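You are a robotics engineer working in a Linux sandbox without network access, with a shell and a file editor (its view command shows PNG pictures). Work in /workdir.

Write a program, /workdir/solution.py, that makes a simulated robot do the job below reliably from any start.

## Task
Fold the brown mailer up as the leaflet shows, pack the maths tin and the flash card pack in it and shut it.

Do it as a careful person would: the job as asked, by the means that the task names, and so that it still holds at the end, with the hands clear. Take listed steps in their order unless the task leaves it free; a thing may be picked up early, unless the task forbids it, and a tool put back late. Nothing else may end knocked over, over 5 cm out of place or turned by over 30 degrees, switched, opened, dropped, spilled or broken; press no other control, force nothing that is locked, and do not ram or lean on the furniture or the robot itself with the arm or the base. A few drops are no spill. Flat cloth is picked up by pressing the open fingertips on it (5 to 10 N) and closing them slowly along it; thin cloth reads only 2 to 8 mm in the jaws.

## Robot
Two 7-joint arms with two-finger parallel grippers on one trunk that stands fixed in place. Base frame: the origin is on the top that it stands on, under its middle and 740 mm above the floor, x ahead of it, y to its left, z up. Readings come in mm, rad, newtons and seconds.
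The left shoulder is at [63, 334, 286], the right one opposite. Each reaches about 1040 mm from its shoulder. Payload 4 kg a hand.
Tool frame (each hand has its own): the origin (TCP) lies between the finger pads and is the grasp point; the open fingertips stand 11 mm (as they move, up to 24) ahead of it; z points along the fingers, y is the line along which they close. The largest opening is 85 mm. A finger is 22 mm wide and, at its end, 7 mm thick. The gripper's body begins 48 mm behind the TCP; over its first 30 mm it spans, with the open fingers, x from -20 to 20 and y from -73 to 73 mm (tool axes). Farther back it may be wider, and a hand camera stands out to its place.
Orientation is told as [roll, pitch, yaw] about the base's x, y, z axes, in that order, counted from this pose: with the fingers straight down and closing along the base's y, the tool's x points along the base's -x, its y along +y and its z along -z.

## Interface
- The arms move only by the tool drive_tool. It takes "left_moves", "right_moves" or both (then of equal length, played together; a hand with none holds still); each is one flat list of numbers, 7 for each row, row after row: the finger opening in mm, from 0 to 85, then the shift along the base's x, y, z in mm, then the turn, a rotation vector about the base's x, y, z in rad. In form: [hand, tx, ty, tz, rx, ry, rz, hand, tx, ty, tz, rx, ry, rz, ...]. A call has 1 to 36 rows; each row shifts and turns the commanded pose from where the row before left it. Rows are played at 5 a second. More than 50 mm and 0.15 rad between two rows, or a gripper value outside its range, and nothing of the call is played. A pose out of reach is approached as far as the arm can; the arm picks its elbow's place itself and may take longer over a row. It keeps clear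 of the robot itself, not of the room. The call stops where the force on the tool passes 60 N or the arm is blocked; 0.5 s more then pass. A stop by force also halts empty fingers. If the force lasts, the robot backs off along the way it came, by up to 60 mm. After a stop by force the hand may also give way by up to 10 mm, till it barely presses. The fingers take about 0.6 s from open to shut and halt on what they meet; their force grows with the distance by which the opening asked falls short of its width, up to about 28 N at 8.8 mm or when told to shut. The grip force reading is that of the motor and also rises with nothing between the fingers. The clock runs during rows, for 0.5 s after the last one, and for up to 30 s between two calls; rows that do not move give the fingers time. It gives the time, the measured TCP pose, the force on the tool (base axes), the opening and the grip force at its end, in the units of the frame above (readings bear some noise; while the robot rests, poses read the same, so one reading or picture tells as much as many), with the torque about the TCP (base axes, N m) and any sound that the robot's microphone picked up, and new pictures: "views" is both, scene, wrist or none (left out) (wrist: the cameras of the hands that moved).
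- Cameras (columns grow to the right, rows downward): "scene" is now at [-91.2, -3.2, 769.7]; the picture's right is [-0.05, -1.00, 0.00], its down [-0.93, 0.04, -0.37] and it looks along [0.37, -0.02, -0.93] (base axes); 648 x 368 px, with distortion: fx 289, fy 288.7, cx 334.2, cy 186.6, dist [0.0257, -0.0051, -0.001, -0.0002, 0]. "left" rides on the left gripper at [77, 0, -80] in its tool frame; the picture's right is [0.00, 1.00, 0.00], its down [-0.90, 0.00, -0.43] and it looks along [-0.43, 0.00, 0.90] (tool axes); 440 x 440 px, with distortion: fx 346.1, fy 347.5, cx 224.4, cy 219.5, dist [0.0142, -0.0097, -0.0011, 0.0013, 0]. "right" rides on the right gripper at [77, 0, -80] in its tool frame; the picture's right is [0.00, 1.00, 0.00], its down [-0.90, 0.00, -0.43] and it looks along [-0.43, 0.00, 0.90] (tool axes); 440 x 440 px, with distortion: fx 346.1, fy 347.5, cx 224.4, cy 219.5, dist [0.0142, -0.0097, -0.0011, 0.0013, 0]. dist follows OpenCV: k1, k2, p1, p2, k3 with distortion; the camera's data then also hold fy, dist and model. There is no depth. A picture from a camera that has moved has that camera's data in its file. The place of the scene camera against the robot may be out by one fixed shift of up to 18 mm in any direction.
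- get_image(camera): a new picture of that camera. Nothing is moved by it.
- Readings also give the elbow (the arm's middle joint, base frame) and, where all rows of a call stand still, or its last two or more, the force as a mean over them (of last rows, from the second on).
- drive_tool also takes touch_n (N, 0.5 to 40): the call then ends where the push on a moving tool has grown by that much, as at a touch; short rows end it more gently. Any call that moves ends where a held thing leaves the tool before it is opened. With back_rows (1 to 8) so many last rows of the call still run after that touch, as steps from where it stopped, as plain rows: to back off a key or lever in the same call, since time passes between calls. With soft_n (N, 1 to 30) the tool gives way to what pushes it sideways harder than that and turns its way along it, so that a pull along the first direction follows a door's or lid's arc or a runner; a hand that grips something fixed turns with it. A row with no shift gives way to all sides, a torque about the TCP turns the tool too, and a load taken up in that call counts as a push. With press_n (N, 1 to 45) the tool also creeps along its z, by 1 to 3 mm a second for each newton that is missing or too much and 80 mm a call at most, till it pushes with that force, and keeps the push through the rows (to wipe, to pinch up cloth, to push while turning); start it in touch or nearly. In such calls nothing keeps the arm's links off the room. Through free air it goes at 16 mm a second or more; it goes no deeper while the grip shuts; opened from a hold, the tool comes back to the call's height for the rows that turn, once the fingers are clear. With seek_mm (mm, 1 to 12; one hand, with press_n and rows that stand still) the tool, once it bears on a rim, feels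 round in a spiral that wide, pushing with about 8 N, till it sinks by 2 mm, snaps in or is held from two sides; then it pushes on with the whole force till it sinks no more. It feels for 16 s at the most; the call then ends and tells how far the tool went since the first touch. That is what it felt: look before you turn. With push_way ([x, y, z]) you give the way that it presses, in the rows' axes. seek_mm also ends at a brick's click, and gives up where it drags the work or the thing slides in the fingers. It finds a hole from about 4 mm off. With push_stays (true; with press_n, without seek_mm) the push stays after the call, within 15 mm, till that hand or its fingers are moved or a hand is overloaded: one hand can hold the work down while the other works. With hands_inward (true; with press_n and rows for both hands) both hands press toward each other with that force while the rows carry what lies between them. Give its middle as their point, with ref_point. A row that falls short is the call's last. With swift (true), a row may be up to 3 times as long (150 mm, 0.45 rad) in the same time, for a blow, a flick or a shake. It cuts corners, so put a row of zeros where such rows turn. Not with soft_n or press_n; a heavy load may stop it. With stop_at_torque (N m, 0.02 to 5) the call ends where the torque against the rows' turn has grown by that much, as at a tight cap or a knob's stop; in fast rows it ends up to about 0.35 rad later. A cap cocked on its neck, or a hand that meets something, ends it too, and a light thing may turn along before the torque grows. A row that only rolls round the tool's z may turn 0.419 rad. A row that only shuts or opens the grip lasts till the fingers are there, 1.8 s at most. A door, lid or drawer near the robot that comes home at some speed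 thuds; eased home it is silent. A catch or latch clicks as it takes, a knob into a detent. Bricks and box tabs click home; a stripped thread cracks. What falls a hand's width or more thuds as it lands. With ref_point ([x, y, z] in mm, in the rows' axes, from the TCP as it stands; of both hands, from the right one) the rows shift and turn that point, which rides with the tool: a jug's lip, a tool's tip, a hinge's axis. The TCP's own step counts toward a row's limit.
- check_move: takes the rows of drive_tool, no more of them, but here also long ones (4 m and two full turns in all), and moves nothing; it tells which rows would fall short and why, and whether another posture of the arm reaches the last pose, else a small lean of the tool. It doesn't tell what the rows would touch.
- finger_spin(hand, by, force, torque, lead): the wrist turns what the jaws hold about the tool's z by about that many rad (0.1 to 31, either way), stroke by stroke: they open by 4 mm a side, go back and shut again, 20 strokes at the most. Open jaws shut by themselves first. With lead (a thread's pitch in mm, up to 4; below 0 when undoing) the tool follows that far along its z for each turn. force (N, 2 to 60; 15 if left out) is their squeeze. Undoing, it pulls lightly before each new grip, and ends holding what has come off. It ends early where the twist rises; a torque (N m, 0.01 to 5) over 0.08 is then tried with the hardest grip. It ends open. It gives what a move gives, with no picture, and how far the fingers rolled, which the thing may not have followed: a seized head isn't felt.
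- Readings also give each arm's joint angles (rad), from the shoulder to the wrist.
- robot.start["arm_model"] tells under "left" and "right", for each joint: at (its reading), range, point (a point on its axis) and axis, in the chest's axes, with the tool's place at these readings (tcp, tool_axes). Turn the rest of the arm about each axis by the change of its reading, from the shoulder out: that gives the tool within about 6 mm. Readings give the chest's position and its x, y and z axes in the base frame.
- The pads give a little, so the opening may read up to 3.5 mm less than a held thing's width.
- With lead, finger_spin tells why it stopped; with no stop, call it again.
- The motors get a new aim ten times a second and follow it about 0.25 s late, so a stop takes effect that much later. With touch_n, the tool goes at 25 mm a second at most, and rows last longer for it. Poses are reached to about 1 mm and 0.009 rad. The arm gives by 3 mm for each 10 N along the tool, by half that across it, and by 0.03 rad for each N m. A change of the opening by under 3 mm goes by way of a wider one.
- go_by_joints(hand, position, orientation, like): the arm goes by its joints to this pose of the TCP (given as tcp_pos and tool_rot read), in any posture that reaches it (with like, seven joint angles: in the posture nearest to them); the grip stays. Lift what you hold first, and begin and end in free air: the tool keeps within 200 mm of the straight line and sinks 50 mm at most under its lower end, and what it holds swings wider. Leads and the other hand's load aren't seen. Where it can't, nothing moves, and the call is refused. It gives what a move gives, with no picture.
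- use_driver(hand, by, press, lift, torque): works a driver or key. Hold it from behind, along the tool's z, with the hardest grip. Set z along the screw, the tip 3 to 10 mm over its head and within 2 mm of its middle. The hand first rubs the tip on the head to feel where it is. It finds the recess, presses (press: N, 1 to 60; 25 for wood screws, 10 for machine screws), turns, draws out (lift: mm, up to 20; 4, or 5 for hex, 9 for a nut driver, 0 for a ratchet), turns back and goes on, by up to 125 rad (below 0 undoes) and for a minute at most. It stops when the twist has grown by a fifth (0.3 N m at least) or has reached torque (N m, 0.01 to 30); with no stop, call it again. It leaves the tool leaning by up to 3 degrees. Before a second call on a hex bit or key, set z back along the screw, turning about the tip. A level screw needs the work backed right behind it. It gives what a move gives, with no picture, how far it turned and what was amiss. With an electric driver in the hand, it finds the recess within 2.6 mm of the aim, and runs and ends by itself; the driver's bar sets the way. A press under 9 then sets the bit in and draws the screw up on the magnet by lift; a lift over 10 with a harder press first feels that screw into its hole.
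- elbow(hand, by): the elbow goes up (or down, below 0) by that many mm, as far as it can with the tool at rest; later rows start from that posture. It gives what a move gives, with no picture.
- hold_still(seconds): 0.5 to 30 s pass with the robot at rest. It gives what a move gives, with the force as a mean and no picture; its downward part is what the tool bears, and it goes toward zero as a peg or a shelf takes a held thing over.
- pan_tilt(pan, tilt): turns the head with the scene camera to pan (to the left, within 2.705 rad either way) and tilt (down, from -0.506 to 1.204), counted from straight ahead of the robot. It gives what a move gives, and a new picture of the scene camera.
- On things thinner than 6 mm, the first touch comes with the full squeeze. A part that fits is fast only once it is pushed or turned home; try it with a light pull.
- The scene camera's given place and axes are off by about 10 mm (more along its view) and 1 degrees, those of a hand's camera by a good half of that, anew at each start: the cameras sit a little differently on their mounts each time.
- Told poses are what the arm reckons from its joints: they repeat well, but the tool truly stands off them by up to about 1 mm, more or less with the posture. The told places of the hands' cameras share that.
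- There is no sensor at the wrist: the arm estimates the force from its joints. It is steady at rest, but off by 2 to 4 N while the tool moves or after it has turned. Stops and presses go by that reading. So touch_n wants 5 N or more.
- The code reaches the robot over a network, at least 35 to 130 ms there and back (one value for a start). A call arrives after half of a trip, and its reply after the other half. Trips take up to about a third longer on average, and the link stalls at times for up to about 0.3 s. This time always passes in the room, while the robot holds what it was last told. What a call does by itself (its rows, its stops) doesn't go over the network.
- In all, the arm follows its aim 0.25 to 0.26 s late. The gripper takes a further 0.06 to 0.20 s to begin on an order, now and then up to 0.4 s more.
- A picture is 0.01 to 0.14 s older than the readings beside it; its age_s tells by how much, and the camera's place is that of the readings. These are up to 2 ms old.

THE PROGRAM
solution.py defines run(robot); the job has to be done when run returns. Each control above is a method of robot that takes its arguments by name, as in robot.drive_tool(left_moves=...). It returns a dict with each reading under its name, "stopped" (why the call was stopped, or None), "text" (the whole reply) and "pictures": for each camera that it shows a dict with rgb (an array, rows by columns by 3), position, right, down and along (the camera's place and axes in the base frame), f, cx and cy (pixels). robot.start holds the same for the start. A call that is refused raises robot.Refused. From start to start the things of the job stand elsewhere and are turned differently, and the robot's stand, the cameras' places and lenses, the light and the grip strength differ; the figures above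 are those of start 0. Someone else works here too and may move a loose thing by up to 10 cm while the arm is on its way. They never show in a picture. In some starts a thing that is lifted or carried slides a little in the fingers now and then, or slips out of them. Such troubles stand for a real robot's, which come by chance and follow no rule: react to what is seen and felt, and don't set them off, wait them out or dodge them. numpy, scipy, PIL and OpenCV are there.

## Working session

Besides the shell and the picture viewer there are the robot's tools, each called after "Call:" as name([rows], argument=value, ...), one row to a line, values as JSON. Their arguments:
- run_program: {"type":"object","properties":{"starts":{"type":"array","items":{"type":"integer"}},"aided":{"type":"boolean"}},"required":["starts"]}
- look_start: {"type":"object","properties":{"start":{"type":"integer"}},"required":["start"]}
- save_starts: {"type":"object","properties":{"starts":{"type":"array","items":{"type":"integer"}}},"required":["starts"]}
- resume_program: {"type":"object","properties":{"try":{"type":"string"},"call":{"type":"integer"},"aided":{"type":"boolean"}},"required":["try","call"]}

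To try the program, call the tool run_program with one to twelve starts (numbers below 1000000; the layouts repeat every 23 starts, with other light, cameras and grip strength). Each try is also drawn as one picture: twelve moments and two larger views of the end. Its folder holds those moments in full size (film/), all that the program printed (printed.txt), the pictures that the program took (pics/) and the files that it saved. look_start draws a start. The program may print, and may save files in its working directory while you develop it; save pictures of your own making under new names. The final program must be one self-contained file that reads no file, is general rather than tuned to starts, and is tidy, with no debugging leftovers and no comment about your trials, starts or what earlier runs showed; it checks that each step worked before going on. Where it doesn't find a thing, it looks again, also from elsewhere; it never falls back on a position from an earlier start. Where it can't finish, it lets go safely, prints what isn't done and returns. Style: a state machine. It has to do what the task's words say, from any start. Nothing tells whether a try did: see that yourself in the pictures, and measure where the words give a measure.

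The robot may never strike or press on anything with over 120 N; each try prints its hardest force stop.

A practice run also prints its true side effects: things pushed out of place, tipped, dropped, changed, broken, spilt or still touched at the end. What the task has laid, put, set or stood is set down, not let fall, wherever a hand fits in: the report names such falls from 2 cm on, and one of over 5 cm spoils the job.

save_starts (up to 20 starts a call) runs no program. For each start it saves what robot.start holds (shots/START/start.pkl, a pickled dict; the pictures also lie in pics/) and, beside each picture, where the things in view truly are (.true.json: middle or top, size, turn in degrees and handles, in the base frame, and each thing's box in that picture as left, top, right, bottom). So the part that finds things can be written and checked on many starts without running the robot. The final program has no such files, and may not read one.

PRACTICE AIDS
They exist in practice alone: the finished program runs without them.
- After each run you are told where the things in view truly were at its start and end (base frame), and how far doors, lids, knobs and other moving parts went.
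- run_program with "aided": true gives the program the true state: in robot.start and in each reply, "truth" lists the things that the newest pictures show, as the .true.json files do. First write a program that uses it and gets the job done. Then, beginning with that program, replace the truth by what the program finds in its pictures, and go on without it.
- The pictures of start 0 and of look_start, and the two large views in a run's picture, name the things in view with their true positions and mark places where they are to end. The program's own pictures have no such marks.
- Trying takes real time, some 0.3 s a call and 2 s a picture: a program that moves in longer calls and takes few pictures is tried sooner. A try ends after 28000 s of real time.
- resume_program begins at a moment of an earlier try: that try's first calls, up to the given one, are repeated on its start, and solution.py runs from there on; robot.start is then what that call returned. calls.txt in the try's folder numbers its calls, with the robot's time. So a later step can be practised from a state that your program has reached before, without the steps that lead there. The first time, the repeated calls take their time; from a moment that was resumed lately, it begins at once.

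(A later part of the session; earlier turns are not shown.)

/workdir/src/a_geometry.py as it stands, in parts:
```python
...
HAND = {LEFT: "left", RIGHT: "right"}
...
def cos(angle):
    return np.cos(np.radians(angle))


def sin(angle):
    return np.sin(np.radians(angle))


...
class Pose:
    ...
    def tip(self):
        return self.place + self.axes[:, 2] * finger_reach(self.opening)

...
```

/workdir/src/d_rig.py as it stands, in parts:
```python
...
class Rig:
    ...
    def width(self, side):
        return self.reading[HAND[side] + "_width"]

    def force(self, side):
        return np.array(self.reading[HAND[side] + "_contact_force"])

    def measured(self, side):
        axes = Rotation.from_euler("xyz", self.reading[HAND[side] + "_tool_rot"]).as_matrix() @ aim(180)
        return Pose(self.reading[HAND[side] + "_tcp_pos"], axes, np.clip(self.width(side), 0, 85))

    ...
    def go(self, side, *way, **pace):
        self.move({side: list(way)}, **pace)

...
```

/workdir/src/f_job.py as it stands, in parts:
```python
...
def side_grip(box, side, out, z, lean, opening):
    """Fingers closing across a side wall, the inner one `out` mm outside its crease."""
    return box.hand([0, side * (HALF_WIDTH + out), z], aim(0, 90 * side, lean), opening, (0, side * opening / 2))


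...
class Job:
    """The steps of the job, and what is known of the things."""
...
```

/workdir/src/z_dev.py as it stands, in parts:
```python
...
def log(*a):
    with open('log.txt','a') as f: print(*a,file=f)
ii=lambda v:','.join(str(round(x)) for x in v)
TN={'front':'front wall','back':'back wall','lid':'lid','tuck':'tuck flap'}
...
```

```bash
cd /workdir; cat src/a_geometry.py src/b_models.py src/d_rig.py
```

```text
"""Fold a die-cut mailer, pack a maths tin and a flash card pack in it, and shut it.

Lengths are in mm and angles in degrees. The mailer's own axes are u (towards its
front wall), v (to the left of that) and z (up). A side is +1 (left) or -1 (right).
"""
import itertools
import re

import cv2
import numpy as np
from scipy.spatial.transform import Rotation

LEFT, RIGHT = 1, -1
HAND = {LEFT: "left", RIGHT: "right"}
X, Y, Z = np.eye(3)


# ---------------------------------------------------------------- geometry

def unit(vector):
    vector = np.asarray(vector, float)
    return vector / np.maximum(np.linalg.norm(vector, axis=-1, keepdims=True), 1e-9)


def cos(angle):
    return np.cos(np.radians(angle))


def sin(angle):
    return np.sin(np.radians(angle))


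def wrap(angle, period=360):
    return (angle + period / 2) % period - period / 2


def bearing(vector):
    return np.degrees(np.arctan2(vector[1], vector[0]))


def about(axis, angle):
    return cv2.Rodrigues(unit(axis) * np.radians(angle))[0]


def aim(heading, toward=0, lean=0):
    """Tool axes: fingers down, camera on the heading's side, wrist leaning toward a bearing."""
    c, s = cos(heading), sin(heading)
    upright = np.array([[c, s, 0], [s, -c, 0], [0, 0, -1]])
    return about([-sin(toward), cos(toward), 0], lean) @ upright


def finger_reach(opening):
    """How far the fingertips stand ahead of the TCP."""
    return 23.8 + 57.15 * (np.sqrt(1 - (opening / 114.3 - 0.11) ** 2) - 0.994)


class Pose:
    """A hand's TCP, tool axes and finger opening."""

    def __init__(self, place, axes, opening):
        self.place, self.axes, self.opening = np.array(place, float), axes, float(opening)

    @property
    def tip(self):
        return self.place + self.axes[:, 2] * finger_reach(self.opening)

    @property
    def wrist(self):
        return self.place - self.axes[:, 2] * 309.5

    def moved(self, shift):
        return Pose(self.place + shift, self.axes, self.opening)

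    def raised(self, height):
        return self.moved(Z * height)

    def grip(self, opening):
        return Pose(self.place, self.axes, opening)

    def swung(self, point, axis, angle):
        turn = about(axis, angle)
        return Pose(point + turn @ (self.place - point), turn @ self.axes, self.opening)

    def turn_to(self, other):
        return Rotation.from_matrix(other.axes @ self.axes.T).as_rotvec()

    def toward(self, other, share):
        return Pose(self.place + (other.place - self.place) * share,
                    cv2.Rodrigues(self.turn_to(other) * share)[0] @ self.axes,
                    self.opening + (other.opening - self.opening) * share)


class Frame:
    """The axes of a thing, or of one panel of the mailer."""

    def __init__(self, origin, axes):
        self.origin, self.axes = np.array(origin, float), axes

    @classmethod
    def level(cls, x, y, yaw, z=0):
        return cls([x, y, z], about(Z, yaw))

    @property
    def yaw(self):
        return bearing(self.axes[:, 0])

    def point(self, local):
        return self.origin + np.asarray(local, float) @ self.axes.T

    def local(self, point):
        return (np.asarray(point, float) - self.origin) @ self.axes

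    def hand(self, local, axes, opening, finger=(0, 0)):
        """The pose with the fingertips, or the spot `finger` (tool x, y) of them, at a point."""
        axes = self.axes @ axes
        return Pose(self.point(local) - axes @ [*finger, finger_reach(opening)], axes, opening)

    def toward(self, other, share, turn=None):
        """The level frame part of the way to another."""
        x, y, z = self.origin + (other.origin - self.origin) * share
        return Frame.level(x, y, self.yaw + (wrap(other.yaw - self.yaw) if turn is None else turn) * share, z)

    def take_along(self, pose, other):
        """Where a pose ends up that rides with this frame to the other one."""
        return Pose(other.point(self.local(pose.place)), other.axes @ self.axes.T @ pose.axes, pose.opening)


# ---------------------------------------------------------------- the robot's shape

WRIST_RANGE = (256, 700)


def shoulder(side):
    return np.array([63, 334 * side, 286.0])


def rod(start, end, radius):
    """A chain of balls, as rows of x, y, z, radius."""
    count = int(np.linalg.norm(np.subtract(end, start)) / (0.8 * radius)) + 2
    return np.linspace([*start, radius], [*end, radius], count)


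TRUNK = np.vstack([rod((0, 0, 0), (0, 0, 50), 47), [(0, 0, 90, 40)], rod((45, 0, 135), (-50, 0, 135), 28),
                   rod((-45, 0, 140), (-125, 0, 640), 20),
                   rod((60, 330, 0), (60, 330, 290), 48), rod((60, -330, 0), (60, -330, 290), 48)])


def hand_balls(pose):
    half = pose.opening / 2
    balls = [(0, 0, z, 42) for z in range(-100, -350, -35)]
    balls += [(0, 0, -62, 21), (-35, 0, -100, 22), (72, 0, -85, 28), (52, 0, -172, 22)]
    for s in (-1, 1):
        balls += [(0, s * (half + 6), 0, 10), (0, s * (half + 6), -15, 11), (0, s * (22 + 0.7 * half), -35, 16),
                  (0, s * 52, -62, 21), (0, s * 25, -62, 21), (52, s * 28, -172, 22)]
    balls = np.array(balls, float)
    balls[:, :3] = balls[:, :3] @ pose.axes.T + pose.place
    return balls


def gap(balls, others):
    distance = np.linalg.norm(balls[:, None, :3] - others[:, :3], axis=2)
    return (distance - balls[:, 3:] - others[:, 3]).min()


def eased(pose, side):
    """The pose leaned about its fingertips till the wrist is at a good distance from the shoulder."""
    for _ in range(45):
        arm = pose.wrist - shoulder(side)
        lack = np.clip(np.linalg.norm(arm), *WRIST_RANGE) - np.linalg.norm(arm)
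        if not lack:
            break
        pose = pose.swung(pose.tip, np.cross(arm, pose.axes[:, 2]), np.sign(lack))
    return pose


def wrist_roll(pose, side):
    """How far the hand's camera is turned from pointing away from the shoulder."""
    return wrap(bearing(pose.axes[:, 0]) - bearing(pose.wrist - shoulder(side)))


# ---------------------------------------------------------------- the things

HALF_DEPTH, HALF_WIDTH, WALL, CARD = 66.5, 108.2, 62.5, 3.0
LID_DEPTH, LID_HALF_WIDTH = 129.0, 96.7


def die_cut():
    """The flat blank: name -> (parent, way it leaves the parent, place of the crease, outline)."""
    def mirrored(half):
        return half + [(u, -v) for u, v in half[::-1]]

    def strip(*half):
        return list(half) + [(-u, v) for u, v in half[::-1]]

    panels = {
        "base": (None, X, 0, mirrored([(66.5, 108.2), (-66.5, 108.2)])),
        "front": ("base", X, 66.5, mirrored([(129.3, 105), (66.5, 105)])),
        "back": ("base", -X, 66.5, mirrored([(-66.5, 105), (-129, 105)])),
        "lid": ("back", -X, 129, mirrored([(-129, 96.7), (-258, 96.7)])),
        "tuck": ("lid", -X, 258, mirrored([(-258, 92), (-301, 92), (-310, 88), (-314, 79)])),
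    }
    ear = [(68, 105), (126, 105), (124, 143), (110, 167), (68, 167)]
    wing = [(-131, 96.7), (-141, 120), (-160, 139), (-186, 149), (-232, 149), (-251, 96.7)]
    for s in (LEFT, RIGHT):
        for name, parent, crease, outline in (
                ("front ear", "front", 105, ear),
                ("back ear", "back", 105, [(-u, v) for u, v in ear]),
                ("outer", "base", 108.2, strip((66.5, 108.2), (66.5, 171.2))),
                ("top", ("outer", s), 171.2, strip((63, 171.2), (63, 178))),
                ("inner", ("top", s), 178, strip((61, 178), (61, 238))),
                ("wing", "lid", 96.7, wing)):
            panels[name, s] = (parent, s * Y, crease, [(u, s * v) for u, v in outline])
    return panels


def slab(outline, thickness):
    """The lower and the upper face of a flat piece, both counter-clockwise."""
    outline = np.array(outline, np.float32)
    if cv2.contourArea(outline, oriented=True) < 0:
        outline = outline[::-1]
    return np.array([[(u, v, z) for u, v in outline] for z in (0, thickness)], float)


class Thing:
    """Something made of convex slabs, placed by the numbers in `state`."""

    def __init__(self, folds=()):
        self.state = dict.fromkeys(["x", "y", "z", "yaw", "pitch", *folds], 0.0)

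    @property
    def frame(self):
        state = self.state
        return Frame([state[key] for key in "xyz"], about(Z, state["yaw"]) @ about(Y, state["pitch"]))

    def put(self, frame):
        """Lay the thing level at a frame."""
        self.state.update(zip("xyz", frame.origin), yaw=frame.yaw, pitch=0.0)


class Mailer(Thing):
    PANELS = {name: (parent, np.cross(way, Z), way * crease + Z * CARD / 2, slab(outline, CARD))
              for name, (parent, way, crease, outline) in die_cut().items()}

    def __init__(self):
        super().__init__(self.PANELS)

    def frames(self):
        frames = {None: self.frame}
        for name, (parent, axis, crease, _) in self.PANELS.items():
            fold = about(axis, self.state[name])
            frames[name] = Frame(frames[parent].point(crease - fold @ crease), frames[parent].axes @ fold)
        return frames

    def slabs(self):
        frames = self.frames()
        return [frames[name].point(panel[3]) for name, panel in self.PANELS.items()]

    def balls(self, radius):
        """Balls along the edges of the panels."""
        balls = np.vstack([rod(a, b, 15) for face, _ in self.slabs() for a, b in zip(face, np.roll(face, 1, axis=0))])
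        balls[:, 3] = radius
        return balls

    @staticmethod
    def colour(red, green, blue):
        """Which pixels are card, and a measure of it that mixes evenly across an edge."""
        return (2 * np.log(red / green) + np.log(red / blue) > 0.56) & (red - blue > 7), 2 * red - green - blue


class Item(Thing):
    """A block to be packed; its u axis is its long one."""

    def __init__(self, name, size, colour, packing_lean):
        super().__init__()
        self.name, self.size, self.colour, self.packing_lean = name, np.array(size, float), colour, packing_lean
        self.block = slab(self.size[:2] / 2 * [(1, 1), (-1, 1), (-1, -1), (1, -1)], size[2])

    def slabs(self):
        return [self.frame.point(self.block)]

    def balls(self, frame):
        return rod(*frame.point(np.outer([-1, 1], X) * (self.size[0] / 2 - 22) - 8 * Z), 28)


def solid(mask):
    """A colour's patches with their print and glare filled in, sharp and smoothed."""
    patches = cv2.findContours(mask.astype(np.uint8), cv2.RETR_EXTERNAL, cv2.CHAIN_APPROX_SIMPLE)[0]
    filled = np.zeros(mask.shape, np.float32)
    for patch in patches:
        if cv2.contourArea(patch) > 20:
            cv2.fillConvexPoly(filled, cv2.convexHull(patch), 1)
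    return filled, 100 * cv2.blur(filled, (3, 3))


def tin_colour(red, green, blue):
    return solid((blue > np.minimum(1.45 * red + 4, red + 35)) & (blue > 1.1 * green))


def pack_colour(red, green, blue):
    return solid(green > 1.15 * np.maximum(red, blue) + 3)


# ---------------------------------------------------------------- moving

class Setback(Exception):
    """A step did not go as it should."""


class Rig:
    """The two arms and the cameras."""

    def __init__(self, robot):
        self.robot, self.reading = robot, robot.start
        self.told = {side: self.measured(side) for side in HAND}
        self.cameras = {name: Camera() for name in ("scene", *HAND.values())}
        self.clicks = 0

    def width(self, side):
        return self.reading[HAND[side] + "_width"]

    def force(self, side):
        return np.array(self.reading[HAND[side] + "_contact_force"])

    def measured(self, side):
        axes = Rotation.from_euler("xyz", self.reading[HAND[side] + "_tool_rot"]).as_matrix() @ aim(180)
        return Pose(self.reading[HAND[side] + "_tcp_pos"], axes, np.clip(self.width(side), 0, 85))

    def arm_balls(self, side):
        pose, elbow = self.measured(side), self.reading[HAND[side] + "_elbow"]
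        return np.vstack([hand_balls(pose), rod(shoulder(side), elbow, 50), rod(elbow, pose.wrist, 45)])

    def take(self, reply):
        self.reading = reply
        self.clicks += (reply.get("heard") or "").count("click")

    def catch_up(self, sides=HAND):
        for side in sides:
            self.told[side] = self.measured(side).grip(self.told[side].opening)

    def view(self, camera):
        picture = self.robot.get_image(camera=camera)["pictures"][camera]
        return View(picture, self.cameras[camera], np.vstack([TRUNK, *map(self.arm_balls, HAND)]))

    def rows(self, ways, step, turn):
        """Cut the hands' ways into rows, so that they pass their n-th poses together."""
        rows = {side: [self.told[side]] for side in ways}
        for n in range(max(map(len, ways.values()))):
            legs = {side: (rows[side][-1], way[min(n, len(way) - 1)]) for side, way in ways.items()}
            count = int(np.ceil(max(max(np.linalg.norm(b.place - a.place) / step, abs(b.opening - a.opening) / 30,
                                        np.degrees(np.linalg.norm(a.turn_to(b))) / turn, 1)
                                    for a, b in legs.values()) - 1e-6))
            for side, (a, b) in legs.items():
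                rows[side] += [a.toward(b, (i + 1) / count) for i in range(count)]
        return {side: poses[1:] for side, poses in rows.items()}

    def as_moves(self, rows):
        return {HAND[side] + "_moves": [float(number) for a, b in zip([self.told[side], *poses], poses)
                                        for number in (b.opening, *(b.place - a.place), *a.turn_to(b))]
                for side, poses in rows.items()}

    def move(self, ways, step=40, turn=8, rest=0, laden=False):
        """Move hands through poses, `step` mm or `turn` degrees a row, then stay for `rest` rows."""
        ways = {side: way + way[-1:] * rest for side, way in ways.items()}
        while all(ways.values()):
            rows = self.rows(ways, step, turn)
            batch = {side: poses[:36] for side, poses in rows.items()}
            self.take(self.robot.drive_tool(**self.as_moves(batch)))
            stopped = self.reading["stopped"] or ""
            row = re.search(r"row (\d+)", stopped)
            played = max(int(row.group(1)), 1) if row else 36
            self.told.update({side: poses[:played][-1] for side, poses in rows.items()})
            if stopped or "out of reach" in self.reading["text"]:
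                self.catch_up(HAND if stopped else ways)
                if laden or "left the tool" not in stopped:  # card that springs out of open fingers is no mishap
                    raise Setback(stopped or "a pose is out of reach")
            ways = {side: poses[played:] for side, poses in rows.items()}

    def go(self, side, *way, **pace):
        self.move({side: list(way)}, **pace)

    def grip(self, side, opening):
        self.go(side, self.told[side].grip(opening), rest=2)

    def can_go(self, side, way):
        try:
            return "every row is in reach" in self.robot.check_move(**self.as_moves({side: way}))["text"]
        except self.robot.Refused:
            return False

    def swing(self, side, pose):
        """Go by the joints, through free air, to a pose with the elbow up and the wrist unwound."""
        posture, here = self.reading[HAND[side] + "_joint angles"], self.told[side]
        if abs(posture[2]) < 0.4 and np.allclose([here.place, *here.axes], [pose.place, *pose.axes], atol=0.01):
            return
        azimuth = bearing(pose.wrist - shoulder(side))
        like = [-side * np.radians(azimuth), 0.4, 0, 1.6, 0, 1.2, -side * np.radians(wrist_roll(pose, side))]
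        self.take(self.robot.go_by_joints(
            hand=HAND[side], position=pose.place.tolist(), like=[float(angle) for angle in like],
            orientation=Rotation.from_matrix(pose.axes @ aim(180).T).as_euler("xyz").tolist()))
        self.told[side] = pose.grip(self.told[side].opening)
        if self.reading["stopped"]:
            self.catch_up([side])
            raise Setback(self.reading["stopped"])
```

```bash
cd /workdir; cat src/z_dev.py dev/mk.py dev/t2.py dev/last.sh dev/ed.py; ls dev runs | head -150
```

```text
# ---- practice harness
import pickle, sys, os, copy, time
np.set_printoptions(precision=1,suppress=True,linewidth=200)
def log(*a):
    with open('log.txt','a') as f: print(*a,file=f)
ii=lambda v:','.join(str(round(x)) for x in v)
TN={'front':'front wall','back':'back wall','lid':'lid','tuck':'tuck flap'}
for s_,n_ in ((1,'right'),(-1,'left')):
    for k_,m_ in (('front ear',)*2,('back ear',)*2,('outer','outer wall'),('top','wall top'),('inner','inner wall'),('wing','lid wing')): TN[k_,s_]=n_+' '+m_
short=lambda k:k if isinstance(k,str) else ''.join(w[0] for w in k[0].split())+' LR'[k[1]]
class Spy:
    def __init__(s,robot): s.r=robot; s.start=robot.start; s.Refused=robot.Refused; s.n=0; s.truth={}; s.views=[]; s.last={}
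    def __getattr__(s,name):
        def call(**k):
            s.n+=1; f=sys._getframe(1)
            while f and not isinstance(f.f_locals.get('self'),Job): f=f.f_back
            where=f'{f.f_code.co_name}:{f.f_lineno}' if f else ''
            try: r=getattr(s.r,name)(**k)
            except s.Refused as e: log(s.n,'!! refused',name,where,e); raise
            for t in r.get('truth') or []:
                if t['name'] in ('maths tin','flash card pack'):
                    c=[*t['centre'],t['yaw'],t['tilt']]; o=s.last.setdefault(t['name'],c)
                    if np.abs(np.subtract(c,o)).max()>1.5: log(s.n,'MOVED',where,t['name'][:5],ii(o),'>',ii(c)); s.last[t['name']]=c
            if name=='get_image': s.truth.update({t['name']:t for t in r.get('truth') or []})
            elif name=='check_move': log(s.n,'.',where,r['text'][:200])
            else:
                hs=[h for h in ('left','right') if h+'_moves' in k or k.get('hand')==h]
                log(s.n,'.',r['clock'],name[:2],where,*[f"{h[0]} p {ii(r[h+'_tcp_pos'])} F {ii(r[h+'_contact_force'])} w {r[h+'_width']} q {ii(np.degrees(r[h+'_joint angles']))}" for h in hs],r.get('heard') or '')
                if r['stopped'] or 'out of reach' in r['text']: log(s.n,'!!',where,(r['stopped'] or [l for l in r['text'].split('\n') if 'out of reach' in l][0])[:200 if 'left the tool' not in r['text'] else 62])
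            return r
        return call
def spy_on(job):
    spy=job.rig.robot; view,look,spot=job.rig.view,job.look,job.spot
    def view2(c):
        v=view(c); v.rec=(c,dict(v.picture,rgb=cv2.imencode('.png',v.picture['rgb'])[1]),np.vstack([TRUNK,*map(job.rig.arm_balls,HAND)])); spy.views.append(v); return v
    def look2(*a,**k):
        spy.views=[]; spy.truth={}; before=copy.deepcopy((job.mailer.state,job.folds)); t0=time.process_time()
        try: return look(*a,**k)
        finally:
            S=job.mailer.state; m=spy.truth.get('brown mailer'); T={k:spy.truth.get('brown mailer '+n,{}).get('now') for k,n in TN.items()}
            pickle.dump(([v.rec for v in spy.views],{n:vars(c) for n,c in job.rig.cameras.items()},before,list(k.get('check',())),S,spy.truth),open(f'look{spy.n:03d}.pkl','wb'))
            log(spy.n,'LOOK',len(spy.views),'%.2f'%SHARE[0],ii([S['x'],S['y'],S['yaw']]),('err '+ii([S['x']-m['centre'][0],S['y']-m['centre'][1],wrap(S['yaw']-m['yaw']+90)])+(' tilt %d'%m['tilt'] if m['tilt'] else '')) if m else '',
                *[f"{short(k)}={S[k]:.0f}"+('' if T[k] is None else f'/{T[k]:.0f}') for k in TN if abs(S[k])>4 or abs(T[k] or 0)>4])
    def spot2(item,views,reach):
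        before=dict(item.state); ok=spot(item,views,reach); S=item.state; t=spy.truth.get(item.name)
        pickle.dump(([v.rec for v in views],{n:vars(c) for n,c in job.rig.cameras.items()},before,(item.name,reach),S,spy.truth),open(f'spot{spy.n:03d}{item.name[0]}.pkl','wb'))
        log(spy.n,'SPOT',item.name[:5],ok,'%.2f'%SHARE[0],ii(S.values()),'err '+ii([*(item.frame.point([0,0,9])-t['centre']),wrap(S['yaw']-t['yaw'],180)])+' tilt %d'%t['tilt'] if t else ''); return ok
    job.rig.view,job.look,job.spot=view2,look2,spot2
SHARE=[0]; fit0=fit
def fit(*a,**k): SHARE[0]=fit0(*a,**k); return SHARE[0]
def dump(job): return dict(m=job.mailer.state,i=[i.state for i in job.items],t=job.table and vars(job.table),c={n:vars(c) for n,c in job.rig.cameras.items()},told={s:vars(p) for s,p in job.rig.told.items()},clicks=job.rig.clicks,n=job.rig.robot.n,
    o={k:v for k,v in vars(job).items() if isinstance(v,(dict,int,float,type(None))) and k!='table'})
run0=run; Job0=Job; RESUME=None; STOP=None
def run(robot):
    spy=Spy(robot); init=Job.__init__; names=list(STATES); first=0
    def init2(job,r):
        init(job,r); spy_on(job)
        if RESUME:
            d=pickle.loads(RESUME[1]); job.mailer.state.update(d['m']); vars(job).update(d['o']); job.rig.clicks=d['clicks']; spy.n=d['n']
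            for i,s in zip(job.items,d['i']): i.state.update(s)
            job.table=Table.__new__(Table); vars(job.table).update(d['t'])
            for n,c in d['c'].items(): vars(job.rig.cameras[n]).update(c)
            job.rig.told={s:Pose(**p) for s,p in d['told'].items()}
    Job.__init__=init2
    for k,name in enumerate(names):
        def wrapped(job,k=k,name=name,step=STATES[name][0]):
            if (RESUME and k<RESUME[0]) or (STOP is not None and k>STOP): return
            log('==',k,name,'from call',spy.n,'t',job.rig.reading['clock'])
            if not os.path.exists(f'state{k}.pkl'): pickle.dump(dump(job),open(f'state{k}.pkl','wb'))
            step(job)
        STATES[name]=(wrapped,STATES[name][1])
    run0(spy)
"""mk.py [final] | [stop=K] [resume=runs/xxx:K] [extra=file]"""
import sys,glob,pickle
A=dict(a.split('=') if '=' in a else (a,1) for a in sys.argv[1:])
s=''.join(open(f).read() for f in sorted(glob.glob('/workdir/src/[a-y]_*.py')))
if 'final' not in A:
    s+=open('/workdir/src/z_dev.py').read()
    if 'stop' in A: s+=f"STOP={A['stop']}\n"
    if 'resume' in A:
        d,k=A['resume'].split(':'); b=open(f'/workdir/runs/{d}/state{k}.pkl','rb').read(); s+=f"RESUME=({k},{b!r})\n"; print('call',pickle.loads(b)['n'])
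    if 'extra' in A: s+=open(A['extra']).read()
open('/workdir/solution.py','w').write(s); compile(s,'s','exec')
import pickle,glob,re,numpy as np,sys
c=lambda a:np.cos(np.radians(a)); s=lambda a:np.sin(np.radians(a))
for d in sorted(glob.glob(sys.argv[1])):
    t=open(d+'/log.txt').read(); t=t[t.index('== 9'):t.index('== 11')] if '== 11' in t else t; print(d[5:],end=': ')
    for n in re.findall(r'(\d+) LOOK',t):
        T=pickle.load(open(f'{d}/look{int(n):03d}.pkl','rb'))[-1]
        for h,H in ('right','L'),('left','R'):
            try: o,tp,i=(T[f'brown mailer {h} {k}']['now'] for k in ('outer wall','wall top','inner wall'))
            except KeyError: continue
            if o>60: print(f'{H} {o:.1f} {63*c(o)+6.8*c(o+tp)+60*c(o+tp+i):.1f},{63*s(o)+6.8*s(o+tp)+60*s(o+tp+i):.1f}',end=' ')
        print('|',end=' ')
    print()
# last.sh [start] : the newest run's log without the plain moves
cd /workdir; N=$(ls -d runs/*|sort -V|tail -1|cut -d_ -f1); for d in ${N}_start${1:-*}; do echo "## $d"; cat $d/printed.txt | tail -12 | cut -c1-200; grep -v '^[0-9]* \. ' $d/log.txt | grep -E "${G:-.}" | cut -c1-${W:-220}; done
def sub(f,*pairs):
    f='/workdir/src/'+f; s=open(f).read()
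    for a,b in zip(pairs[::2],pairs[1::2]):
        if isinstance(a,tuple):
            assert s.count(a[0])==1,(s.count(a[0]),a[0]); i=s.index(a[0]); j=s.index(a[1],i); s=s[:i]+b+s[j:]
        else: assert s.count(a)==1,(s.count(a),a); s=s.replace(a,b)
    open(f,'w').write(s)
dev:
dry.py
ed.py
exp.py
exp_old.py
jig.py
jig.txt
last.sh
lib0.py
lib1.py
lib1_old.py
mk.py
mk.sh
mont.py
planar.py
proto
rect.py
rv.py
survey.py
t.py
t1.py
t2.py
top.py
vt.py
x_drop.py

runs:
003_start0
004_start9
005_start4
006_start4
007_start4
008_start4
009_start16
010_start16
011_start16
012_start16
013_start16
014_start16
015_start16
016_start16
017_start16
018_start16
019_start16
020_start16
021_start16
022_start16
023_start16
024_start16
025_start16
026_start16
027_start16
028_start16
029_start16
030_start16
031_start16
032_start16
033_start16
034_start16
035_start16
036_start16
037_start16
038_start16
039_start16
040_start0
040_start10
040_start14
040_start17
040_start18
040_start21
040_start4
040_start9
041_start16
042_start16
043_start0
043_start2
043_start8
044_start2
045_start10
045_start11
045_start13
045_start17
045_start21
045_start9
046_start21
047_start21
048_start1
048_start12
048_start14
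048_start3
048_start4
048_start5
048_start6
048_start7
049_start5
```

```bash
cd /workdir; python3 dev/t2.py 'runs/048_*'; python3 dev/t2.py 'runs/045_*' ; python3 dev/t2.py 'runs/04[0-4]_*' 2>&1 | tail -12; ls runs/048_start5 | head -80; ls pics | head -50
```

```text
048_start1: R 89.9 -6.3,4.8 | L 89.7 -7.4,4.5 R 89.7 -7.4,4.8 | L 89.6 -7.4,4.2 R 89.7 -7.5,4.5 | L 89.6 -7.4,4.1 R 89.6 -7.4,4.3 | L 89.6 -7.5,4.1 R 89.6 -7.5,4.3 | 
048_start12: R 89.8 -6.3,3.9 | L 89.6 -7.5,4.3 R 89.6 -7.5,3.9 | L 89.6 -7.5,4.1 R 89.6 -7.5,3.9 | 
048_start14: | | | | | | | | | | | | | | | | | | | | | | | | | | | | | | | | 
048_start3: R 89.8 -6.3,4.8 | R 89.7 -7.5,4.8 | R 89.8 -6.3,4.8 | L 89.9 -7.5,4.8 R 89.8 -7.4,4.8 | L 89.9 -7.4,4.2 R 89.6 -7.4,4.2 | 
048_start4: R 89.7 -6.2,4.0 | L 89.7 -7.5,4.9 R 89.6 -7.4,4.0 | L 89.6 -7.4,4.2 R 89.6 -7.4,4.0 | 
048_start5: R 90.0 -6.3,5.2 | L 89.8 -7.7,5.4 R 90.0 -7.4,5.0 | L 89.9 -7.7,5.4 R 90.0 -7.4,4.2 | L 89.7 -12.3,6.3 R 89.6 -7.4,4.4 | L 89.9 -7.6,5.4 R 89.6 -7.5,4.5 | 
048_start6: R 89.7 -6.3,4.1 | L 89.6 -7.5,4.4 R 89.6 -7.4,4.1 | L 89.6 -7.5,4.2 R 89.6 -7.4,4.1 | 
048_start7: R 89.7 -6.3,4.4 | L 89.6 -7.5,4.3 R 89.6 -7.5,4.5 | L 89.6 -7.5,4.2 R 89.6 -7.5,4.5 | L 89.6 -7.5,4.2 R 89.6 -7.5,4.4 | L 89.6 -7.4,4.2 R 89.6 -7.4,4.3 | 
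045_start10: R 89.8 -6.3,4.9 | L 90.0 -7.4,5.0 R 89.9 -7.5,4.9 | L 90.0 -7.4,4.2 R 90.0 -7.4,4.3 | L 90.0 -7.4,4.1 R 89.6 -7.4,4.2 | 
045_start11: R 89.8 -6.2,4.8 | L 89.7 -7.5,4.9 R 89.9 -7.4,4.6 | L 89.6 -7.4,4.2 R 90.0 -7.5,4.2 | 
045_start13: R 89.8 -6.3,4.6 | L 89.7 -7.5,4.9 R 89.9 -7.5,4.6 | L 89.6 -7.4,4.2 R 89.6 -7.5,4.2 | 
045_start17: R 89.8 -6.3,4.6 | L 89.7 -7.4,4.9 R 89.9 -7.5,4.4 | L 89.6 -7.4,4.2 R 90.0 -7.4,4.2 | 
045_start21: R 89.8 -6.3,4.6 | L 89.9 -7.4,5.3 R 90.0 -7.5,4.5 | L 89.9 -7.6,5.4 R 90.0 -7.4,4.2 | L 89.9 -7.7,5.4 R 90.0 -7.5,4.2 | L 89.8 -7.6,5.4 R 89.9 -7.5,4.2 | 
045_start9: R 89.8 -6.2,4.9 | L 89.8 -7.5,5.2 R 89.9 -7.5,4.9 | L 89.6 -7.4,4.5 R 89.9 -7.5,4.5 | L 89.6 -7.5,4.2 R 89.9 -7.4,4.2 | 
040_start14: 
040_start17: 
040_start18: 
040_start21: 
040_start4: 
040_start9: 
041_start16: R 89.9 -6.3,4.6 | L 89.8 -7.4,5.0 R 89.9 -7.6,4.6 | L 89.6 -7.5,4.2 R 89.9 -7.4,4.2 | 
042_start16: | | | | | | 
043_start0: R 89.8 -6.3,4.6 | L 89.7 -7.4,4.9 R 89.9 -7.5,4.5 | L 89.6 -7.4,4.2 R 89.9 -7.4,4.3 | L 89.6 -7.5,4.2 R 89.6 -7.4,4.1 | 
043_start2: R 89.8 -6.2,4.8 | L 89.8 -7.4,5.0 R 90.0 -7.5,4.7 | L 89.6 -7.5,4.2 R 90.0 -7.4,4.2 | 
043_start8: R 89.7 -6.3,4.4 | L 89.7 -7.5,4.9 R 90.0 -7.4,4.3 | L 89.6 -7.4,4.2 R 89.9 -7.4,4.2 | 
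044_start2: L 89.6 -7.5,4.2 R 89.6 -7.4,4.2 | R 89.6 -7.4,4.2 | L 89.6 -7.5,4.2 R 89.6 -7.4,4.2 | L 89.6 -7.5,4.2 R 89.6 -7.4,4.2 | L 89.6 -7.5,4.2 | L 89.6 -7.5,4.2 R 89.6 -7.4,4.2 | L 89.6 -7.5,4.2 | L 89.6 -7.5,4.2 R 89.6 -7.4,4.2 | 
calls.txt
film
film.png
log.txt
look040.pkl
look042.pkl
look046.pkl
look057.pkl
look059.pkl
look065.pkl
look074.pkl
look076.pkl
look082.pkl
look089.pkl
look092.pkl
look102.pkl
look111.pkl
look114.pkl
look123.pkl
look133.pkl
look142.pkl
look145.pkl
look148.pkl
look161.pkl
look169.pkl
look173.pkl
look178.pkl
look189.pkl
look190.pkl
look205.pkl
look224.pkl
look238.pkl
look256.pkl
look259.pkl
look263.pkl
look274.pkl
look277.pkl
look281.pkl
look291.pkl
look308.pkl
pics
printed.txt
solution.py
spot022f.pkl
spot022m.pkl
spot027m.pkl
spot034m.pkl
spot196m.pkl
spot203m.pkl
spot211f.pkl
spot237f.pkl
spot243f.pkl
spot250f.pkl
state0.pkl
state1.pkl
state10.pkl
state11.pkl
state12.pkl
state13.pkl
state14.pkl
state15.pkl
state2.pkl
state3.pkl
state4.pkl
state5.pkl
state6.pkl
state7.pkl
state8.pkl
state9.pkl
a.png
m0.png
m1.png
```

View /workdir/start0/pics/000_scene.png

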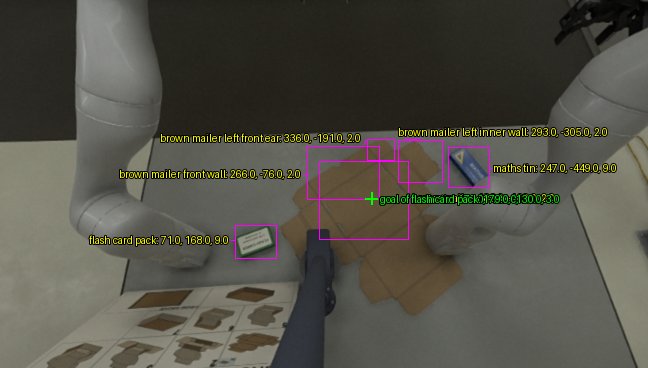

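```bash
cd /workdir; cat > dev/x_sq0.py <<'EOF'
def foot(job,side,tag):
    spy=job.rig.robot; spy.truth={}; spy.get_image(camera='scene'); spy.get_image(camera=HAND[side]); T=spy.truth
    try: o,tp,i=(T['brown mailer '+TN[k,side]]['now'] for k in ('outer','top','inner'))
    except KeyError: log('FOOT',tag,'unseen'); return
    m=T.get('brown mailer',{})
    log('FOOT',tag,f'o {o:.1f} t {tp:.1f} i {i:.1f} v {63*cos(o)+6.8*cos(o+tp)+60*cos(o+tp+i):.2f} z {63*sin(o)+6.8*sin(o+tp)+60*sin(o+tp+i):.2f}','w',job.rig.width(side),'F',ii(job.rig.force(side)),'clicks',job.rig.clicks,'tilt',m.get('tilt'),'tipz %.1f'%job.rig.measured(side).tip[2])
def squeeze(self,side,box):
    foot(self,side,'start')
    for p in SEQ[side]:
        self.rig.go(side,side_grip(box,side,*p),step=4,turn=2,rest=2); foot(self,side,p)
Job.squeeze=squeeze
EOF
cat > dev/sq.sh <<'EOF'
# sq.sh RUN 'SEQ dict'
cd /workdir; (echo "SEQ=$2"; cat dev/x_sq0.py) > dev/x_sq.py; python3 dev/mk.py resume=$1:8 stop=9 extra=dev/x_sq.py
EOF
sh dev/sq.sh 048_start5 '{RIGHT:[(-20,18,0,22),(-13,19,0,14),(-8,20,0,0),(-8,20,-3,0),(-8,20,-6,0),(-8,20,-9,0),(-8,20,0,0)],LEFT:[(-20,18,0,22),(-13,19,0,14),(-4,20,0,0),(-8,20,0,8),(-8,16,0,8),(-8,12,0,8),(-4,12,0,0),(-8.5,12,0,9),(-8.5,8,0,9)]}'; grep -E "squeeze" runs/049_start5/log.txt runs/048_start5/log.txt | cut -c1-150
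```

```text
call 142
runs/049_start5/log.txt:154 . 318.8 dr squeeze:1176 r p 254,-109,42 F -4,2,-6 w 22.9 q 60,30,15,135,-25,18,-8 
runs/049_start5/log.txt:155 . 319.9 dr squeeze:1176 r p 255,-112,44 F -2,-2,-5 w 14.5 q 59,29,15,135,-24,19,-8 
runs/049_start5/log.txt:156 . 321.1 dr squeeze:1176 r p 255,-115,46 F -3,-2,-5 w 9.7 q 60,29,16,135,-24,19,-8 
runs/049_start5/log.txt:157 . 322.3 dr squeeze:1178 r p 255,-115,46 F -3,-2,-5 w 9.7 q 60,29,16,135,-24,19,-8 
runs/049_start5/log.txt:158 . 324.5 dr squeeze:1179 r p 256,-115,39 F -3,-4,10 w 9.7 q 58,30,14,136,-25,17,-7 
runs/049_start5/log.txt:169 . 350.4 dr squeeze:1176 l p 255,107,44 F -1,-2,-4 w 22.1 q 57,29,11,135,-19,17,-14 
runs/049_start5/log.txt:170 . 351.6 dr squeeze:1176 l p 255,110,46 F 0,-2,-4 w 16.0 q 57,29,12,135,-18,18,-14 
runs/049_start5/log.txt:171 . 352.8 dr squeeze:1176 l p 256,112,47 F 0,-2,-6 w 9.2 q 58,28,12,135,-18,19,-14 
runs/049_start5/log.txt:172 . 354.0 dr squeeze:1178 l p 256,112,47 F 0,-2,-6 w 9.2 q 58,28,12,135,-18,19,-14 
runs/049_start5/log.txt:173 . 356.2 dr squeeze:1179 l p 256,112,42 F -1,0,19 w 9.2 q 56,29,11,135,-19,17,-13 
```

Call:
resume_program(try="048_start5", call=142, aided=true)

```text
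start 5: the program ran to its end; ended at 366 s after 74 calls; force stops 0; side effects: kit box left side is still touched; kit box left inner is still touched; picture: runs/050_start5/film.png
truly, at the start (base frame, mm): brown mailer middle [256.0, 94.0, 2.0], turned 65.0 degrees; maths tin middle [249.0, -200.0, 9.0], turned -146.0 degrees; brown mailer inside top [253.0, 96.0, 3.0], turned 65.0 degrees; flash card pack middle [255.0, 473.0, 9.0], turned -67.0 degrees; brown mailer front wall middle [345.0, 52.0, 2.0], turned to 0.0 degrees (shut 90.0, open 0.0); brown mailer left front ear middle [286.0, -69.0, 2.0], turned to -0.0 degrees (shut 90.0, open 0.0); brown mailer right inner wall middle [346.0, 283.0, 2.0], turned to 0.0 degrees (shut 90.0, open 0.0); brown mailer left outer wall middle [196.0, -32.0, 2.0], turned to 0.0 degrees (shut 90.0, open 0.0); brown mailer left wall top middle [181.0, -64.0, 2.0], turned to 0.0 degrees (shut 90.0, open 0.0); brown mailer right wall top middle [331.0, 252.0, 2.0], turned to 0.0 degrees (shut 90.0, open 0.0); brown mailer right front ear middle [402.0, 175.0, 2.0], turned to -0.0 degrees (shut 90.0, open 0.0); brown mailer left inner wall middle [167.0, -95.0, 2.0], turned to 0.0 degrees (shut 90.0, open 0.0); brown mailer right outer wall middle [316.0, 221.0, 2.0], turned to 0.0 degrees (shut 90.0, open 0.0); brown mailer back wall middle [168.0, 136.0, 2.0], turned to -0.0 degrees (shut 90.0, open 0.0); brown mailer left back ear middle [111.0, 14.0, 2.0], turned to 0.0 degrees (shut 90.0, open 0.0); brown mailer right back ear middle [227.0, 258.0, 2.0], turned to 0.0 degrees (shut 90.0, open 0.0)
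truly, at the end (base frame, mm): brown mailer middle [218.0, -16.0, 44.0], turned 74.0 degrees; maths tin middle [301.0, -340.0, 9.0], turned -151.0 degrees; brown mailer inside top [214.0, -14.0, 46.0], turned 74.0 degrees; flash card pack middle [255.0, 473.0, 9.0], turned -67.0 degrees; brown mailer left wall top middle [197.0, -90.0, 149.0], turned to 44.4 degrees (shut 90.0, open 0.0); brown mailer left inner wall middle [203.0, -71.0, 124.0], turned to 85.2 degrees (shut 90.0, open 0.0); brown mailer left outer wall middle [194.0, -102.0, 118.0], turned to 84.2 degrees (shut 90.0, open 0.0); brown mailer left front ear middle [234.0, -107.0, 117.0], turned to 88.6 degrees (shut 90.0, open 0.0); brown mailer right wall top middle [251.0, 101.0, 61.0], turned to 77.0 degrees (shut 90.0, open 0.0); brown mailer right lid wing middle [185.0, 162.0, 115.0], turned to 1.0 degrees (shut 90.0, open 0.0); brown mailer right inner wall middle [247.0, 87.0, 35.0], turned to 102.2 degrees (shut 90.0, open 0.0); brown mailer right outer wall middle [248.0, 92.0, 30.0], turned to 89.7 degrees (shut 90.0, open 0.0); brown mailer left lid wing middle [125.0, -52.0, 210.0], turned to 1.1 degrees (shut 90.0, open 0.0); brown mailer right front ear middle [286.0, 79.0, 33.0], turned to 89.9 degrees (shut 90.0, open 0.0); brown mailer lid middle [155.0, 54.0, 161.0], turned to -0.3 degrees (shut 90.0, open 0.0); brown mailer front wall middle [289.0, -23.0, 73.0], turned to 83.7 degrees (shut 90.0, open 0.0)
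truly, parts that move: brown mailer front wall turns from 90 (shut) to 0 (open) degrees: 0 at the start, 0 to 89.8 on the way, 83.7 at the end; brown mailer left front ear turns from 90 (shut) to 0 (open) degrees: -0 at the start, -0 to 90 on the way, 88.6 at the end; brown mailer right inner wall turns from 90 (shut) to 0 (open) degrees: 0 at the start, 0 to 105.7 on the way, 102.2 at the end; brown mailer left outer wall turns from 90 (shut) to 0 (open) degrees: 0 at the start, 0 to 90.4 on the way, 84.2 at the end; brown mailer left wall top turns from 90 (shut) to 0 (open) degrees: 0 at the start, 0 to 72.7 on the way, 44.4 at the end; brown mailer right wall top turns from 90 (shut) to 0 (open) degrees: 0 at the start, 0 to 86.2 on the way, 77 at the end; brown mailer right front ear turns from 90 (shut) to 0 (open) degrees: -0 at the start, -0 to 95.3 on the way, 89.9 at the end; brown mailer left inner wall turns from 90 (shut) to 0 (open) degrees: 0 at the start, 0 to 119.5 on the way, 85.2 at the end
The mailer is folded, packed and shut.
```

```bash
cd /workdir; G='FOOT|!!' sh dev/last.sh
```

```text
## runs/050_start5
The mailer is folded, packed and shut.
FOOT start o 88.4 t 72.7 i 85.2 v -28.79 z 10.24 w 31.5 F -4,2,-4 clicks 0 tilt 0 tipz 16.9
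FOOT (-20, 18, 0, 22) o 88.9 t 72.3 i 93.2 v -21.36 z 7.39 w 22.9 F -1,1,-4 clicks 0 tilt 0 tipz 17.4
FOOT (-13, 19, 0, 14) o 89.5 t 71.5 i 102.3 v -12.88 z 5.62 w 14.7 F -2,-1,-4 clicks 0 tilt 0 tipz 18.1
FOOT (-8, 20, 0, 0) o 90.0 t 68.8 i 111.2 v -6.34 z 5.46 w 9.7 F -1,-4,-4 clicks 0 tilt 0 tipz 18.4
FOOT (-8, 20, -3, 0) o 90.4 t 68.9 i 111.1 v -6.38 z 5.40 w 9.7 F -2,-4,-4 clicks 0 tilt 1 tipz 19.7
FOOT (-8, 20, -6, 0) o 90.4 t 67.4 i 112.6 v -6.32 z 5.57 w 10.7 F -1,-9,2 clicks 0 tilt 1 tipz 21.1
FOOT (-8, 20, -9, 0) o 90.4 t 68.5 i 111.5 v -6.37 z 5.45 w 12.0 F -2,-8,4 clicks 0 tilt 2 tipz 22.6
FOOT (-8, 20, 0, 0) o 90.4 t 60.1 i 119.5 v -6.36 z 6.35 w 9.2 F -4,-1,-7 clicks 0 tilt 1 tipz 18.6
177 !! roll_wall:1141 stopped in row 3 (left hand): the held thing left the tool; th
FOOT start o 90.0 t 85.9 i 66.7 v -34.39 z 10.22 w 31.9 F 0,0,0 clicks 0 tilt 1 tipz 17.5
FOOT (-20, 18, 0, 22) o 89.7 t 86.0 i 78.7 v -22.59 z 5.72 w 22.9 F 1,1,-3 clicks 0 tilt 0 tipz 17.6
FOOT (-13, 19, 0, 14) o 89.7 t 72.1 i 100.8 v -13.86 z 5.62 w 15.1 F 1,1,-5 clicks 0 tilt 1 tipz 18.7
FOOT (-4, 20, 0, 0) o 90.1 t 74.5 i 105.7 v -6.35 z 4.81 w 9.2 F 2,2,-4 clicks 0 tilt 0 tipz 19.4
FOOT (-8, 20, 0, 8) o 90.2 t 75.8 i 104.4 v -6.40 z 4.65 w 9.2 F 3,3,-2 clicks 0 tilt 0 tipz 19.4
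FOOT (-8, 16, 0, 8) o 90.3 t 76.0 i 104.2 v -6.41 z 4.61 w 9.2 F 2,3,1 clicks 0 tilt 1 tipz 16.7
FOOT (-8, 12, 0, 8) o 90.3 t 76.1 i 104.2 v -6.31 z 4.60 w 9.2 F 1,4,12 clicks 0 tilt 1 tipz 16.7
FOOT (-4, 12, 0, 0) o 90.3 t 76.1 i 104.1 v -6.42 z 4.60 w 9.2 F 1,3,12 clicks 0 tilt 1 tipz 16.7
FOOT (-8.5, 12, 0, 9) o 90.3 t 76.8 i 103.4 v -6.43 z 4.52 w 9.2 F 1,4,-2 clicks 0 tilt 1 tipz 11.4
FOOT (-8.5, 8, 0, 9) o 90.3 t 76.8 i 103.4 v -6.43 z 4.52 w 9.2 F 1,5,7 clicks 0 tilt 1 tipz 11.3
```

```bash
cd /workdir; sh dev/sq.sh 048_start5 '{s:[(-20,18,0,22),(-13,20,0,14),(-13,16,0,14),(-7.5,14,0,8.5),(-7.5,11,0,8.5),(-13,14,0,14),(-13,11,0,14),(-7.5,9,0,8.5),(-13,12,0,14),(-4,12,0,0)] for s in HAND}'; grep -E "wipe_over|squeeze|straddle|seat|!!" runs/048_start14/log.txt | head -24| cut -c1-90;  grep -E "wipe_over|squeeze|straddle|seat|!!" runs/048_start5/log.txt | head -44| cut -c1-90
```

```text
call 142
216 !! roll:1104 stopped in row 19 (right hand): the force on the tool passed its limit at
244 !! roll:1104 stopped in row 20 (right hand): the held thing left the tool; 
245 !! roll:1108 stopped in row 4 (right hand): the held thing left the tool; t
275 !! roll:1104 stopped in row 20 (right hand): the held thing left the tool; 
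276 !! roll:1108 stopped in row 3 (right hand): the held thing left the tool; t
154 !! roll:1108 stopped in row 4 (right hand): the held thing left the tool; t
155 !! roll:1108 stopped in row 4 (right hand): the held thing left the tool; t
== 10 seat the tabs from call 168 t 350.6
170 . 352.1 dr seat_tabs:1154 l p 264,110,104 F 0,0,-2 w 0.0 q 59,19,16,131,-11,31,-19 r p
171 . 353.6 dr seat_tabs:1154 l p 264,110,92 F 1,-1,-1 w 0.0 q 58,21,15,131,-12,29,-18 r p
172 . 354.6 dr seat_tabs:1154 l p 264,110,125 F 0,0,-4 w 0.0 q 60,16,17,129,-9,36,-21 r p 
174 . 361.4 dr seat_tabs:1150 l p 260,112,119 F 1,2,-6 w 32.3 q 60,17,16,130,-9,34,-22 r p
175 . 363.1 dr seat_tabs:1154 l p 265,110,102 F 1,0,-9 w 15.5 q 61,20,17,130,-8,32,-23 r p
176 . 364.6 dr seat_tabs:1154 l p 266,111,91 F 3,0,-7 w 16.0 q 61,22,19,130,-15,31,-16 r p
177 . 365.8 dr seat_tabs:1154 l p 265,109,124 F 1,-3,-12 w 16.4 q 64,17,21,128,-10,36,-21 
179 . 373.1 dr seat_tabs:1150 l p 288,104,119 F 0,0,-4 w 31.9 q 58,19,17,126,-10,36,-14 r 
180 . 374.3 dr seat_tabs:1154 l p 293,100,104 F 2,0,-1 w 0.0 q 56,22,16,125,-11,34,-13 r p
181 . 375.7 dr seat_tabs:1154 l p 292,101,92 F 0,-1,-1 w 0.0 q 56,23,15,127,-12,31,-12 r p
182 . 376.7 dr seat_tabs:1154 l p 293,101,125 F 0,-1,-5 w 0.0 q 57,19,17,124,-9,38,-15 r p
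300 !! shut:1338 stopped in row 3 (right hand): the held thing left the tool; t
```

Call:
resume_program(try="048_start5", call=142, aided=true)

```text
start 5: the program ran to its end; ended at 370 s after 86 calls; force stops 0; side effects: kit box left side is still touched; kit box left inner is still touched; picture: runs/051_start5/film.png
truly, at the start (base frame, mm): brown mailer middle [256.0, 94.0, 2.0], turned 65.0 degrees; maths tin middle [249.0, -200.0, 9.0], turned -146.0 degrees; brown mailer inside top [253.0, 96.0, 3.0], turned 65.0 degrees; flash card pack middle [255.0, 473.0, 9.0], turned -67.0 degrees; brown mailer front wall middle [345.0, 52.0, 2.0], turned to 0.0 degrees (shut 90.0, open 0.0); brown mailer left front ear middle [286.0, -69.0, 2.0], turned to -0.0 degrees (shut 90.0, open 0.0); brown mailer right inner wall middle [346.0, 283.0, 2.0], turned to 0.0 degrees (shut 90.0, open 0.0); brown mailer left outer wall middle [196.0, -32.0, 2.0], turned to 0.0 degrees (shut 90.0, open 0.0); brown mailer left wall top middle [181.0, -64.0, 2.0], turned to 0.0 degrees (shut 90.0, open 0.0); brown mailer right wall top middle [331.0, 252.0, 2.0], turned to 0.0 degrees (shut 90.0, open 0.0); brown mailer right front ear middle [402.0, 175.0, 2.0], turned to -0.0 degrees (shut 90.0, open 0.0); brown mailer left inner wall middle [167.0, -95.0, 2.0], turned to 0.0 degrees (shut 90.0, open 0.0); brown mailer right outer wall middle [316.0, 221.0, 2.0], turned to 0.0 degrees (shut 90.0, open 0.0); brown mailer back wall middle [168.0, 136.0, 2.0], turned to -0.0 degrees (shut 90.0, open 0.0); brown mailer left back ear middle [111.0, 14.0, 2.0], turned to 0.0 degrees (shut 90.0, open 0.0); brown mailer right back ear middle [227.0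, 258.0, 2.0], turned to 0.0 degrees (shut 90.0, open 0.0)
truly, at the end (base frame, mm): brown mailer middle [219.0, -18.0, 50.0], turned 75.0 degrees; maths tin middle [301.0, -340.0, 9.0], turned -151.0 degrees; brown mailer inside top [215.0, -16.0, 52.0], turned 75.0 degrees; flash card pack middle [255.0, 473.0, 9.0], turned -67.0 degrees; brown mailer left outer wall middle [196.0, -98.0, 128.0], turned to 87.7 degrees (shut 90.0, open 0.0); brown mailer left inner wall middle [203.0, -76.0, 128.0], turned to 97.7 degrees (shut 90.0, open 0.0); brown mailer left wall top middle [201.0, -82.0, 158.0], turned to 50.4 degrees (shut 90.0, open 0.0); brown mailer left front ear middle [236.0, -104.0, 128.0], turned to 89.2 degrees (shut 90.0, open 0.0); brown mailer right wall top middle [251.0, 100.0, 60.0], turned to 76.7 degrees (shut 90.0, open 0.0); brown mailer right lid wing middle [185.0, 163.0, 111.0], turned to 1.0 degrees (shut 90.0, open 0.0); brown mailer right inner wall middle [246.0, 84.0, 34.0], turned to 102.5 degrees (shut 90.0, open 0.0); brown mailer right outer wall middle [248.0, 89.0, 29.0], turned to 89.7 degrees (shut 90.0, open 0.0); brown mailer right front ear middle [286.0, 76.0, 33.0], turned to 89.9 degrees (shut 90.0, open 0.0); brown mailer lid middle [156.0, 59.0, 164.0], turned to -0.3 degrees (shut 90.0, open 0.0); brown mailer left lid wing middle [128.0, -44.0, 220.0], turned to 1.1 degrees (shut 90.0, open 0.0); brown mailer front wall middle [290.0, -23.0, 78.0], turned to 83.7 degrees (shut 90.0, open 0.0)
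truly, parts that move: brown mailer front wall turns from 90 (shut) to 0 (open) degrees: 0 at the start, 0 to 89.9 on the way, 83.7 at the end; brown mailer left front ear turns from 90 (shut) to 0 (open) degrees: -0 at the start, -0 to 89.8 on the way, 89.2 at the end; brown mailer right inner wall turns from 90 (shut) to 0 (open) degrees: 0 at the start, 0 to 108.1 on the way, 102.5 at the end; brown mailer left outer wall turns from 90 (shut) to 0 (open) degrees: 0 at the start, 0 to 90.2 on the way, 87.7 at the end; brown mailer left wall top turns from 90 (shut) to 0 (open) degrees: 0 at the start, 0 to 70.2 on the way, 50.4 at the end; brown mailer right wall top turns from 90 (shut) to 0 (open) degrees: 0 at the start, 0 to 90.4 on the way, 76.7 at the end; brown mailer right front ear turns from 90 (shut) to 0 (open) degrees: -0 at the start, -0 to 89.9 on the way, 89.9 at the end; brown mailer left inner wall turns from 90 (shut) to 0 (open) degrees: 0 at the start, 0 to 115.8 on the way, 97.7 at the end
The mailer is folded, packed and shut.
```

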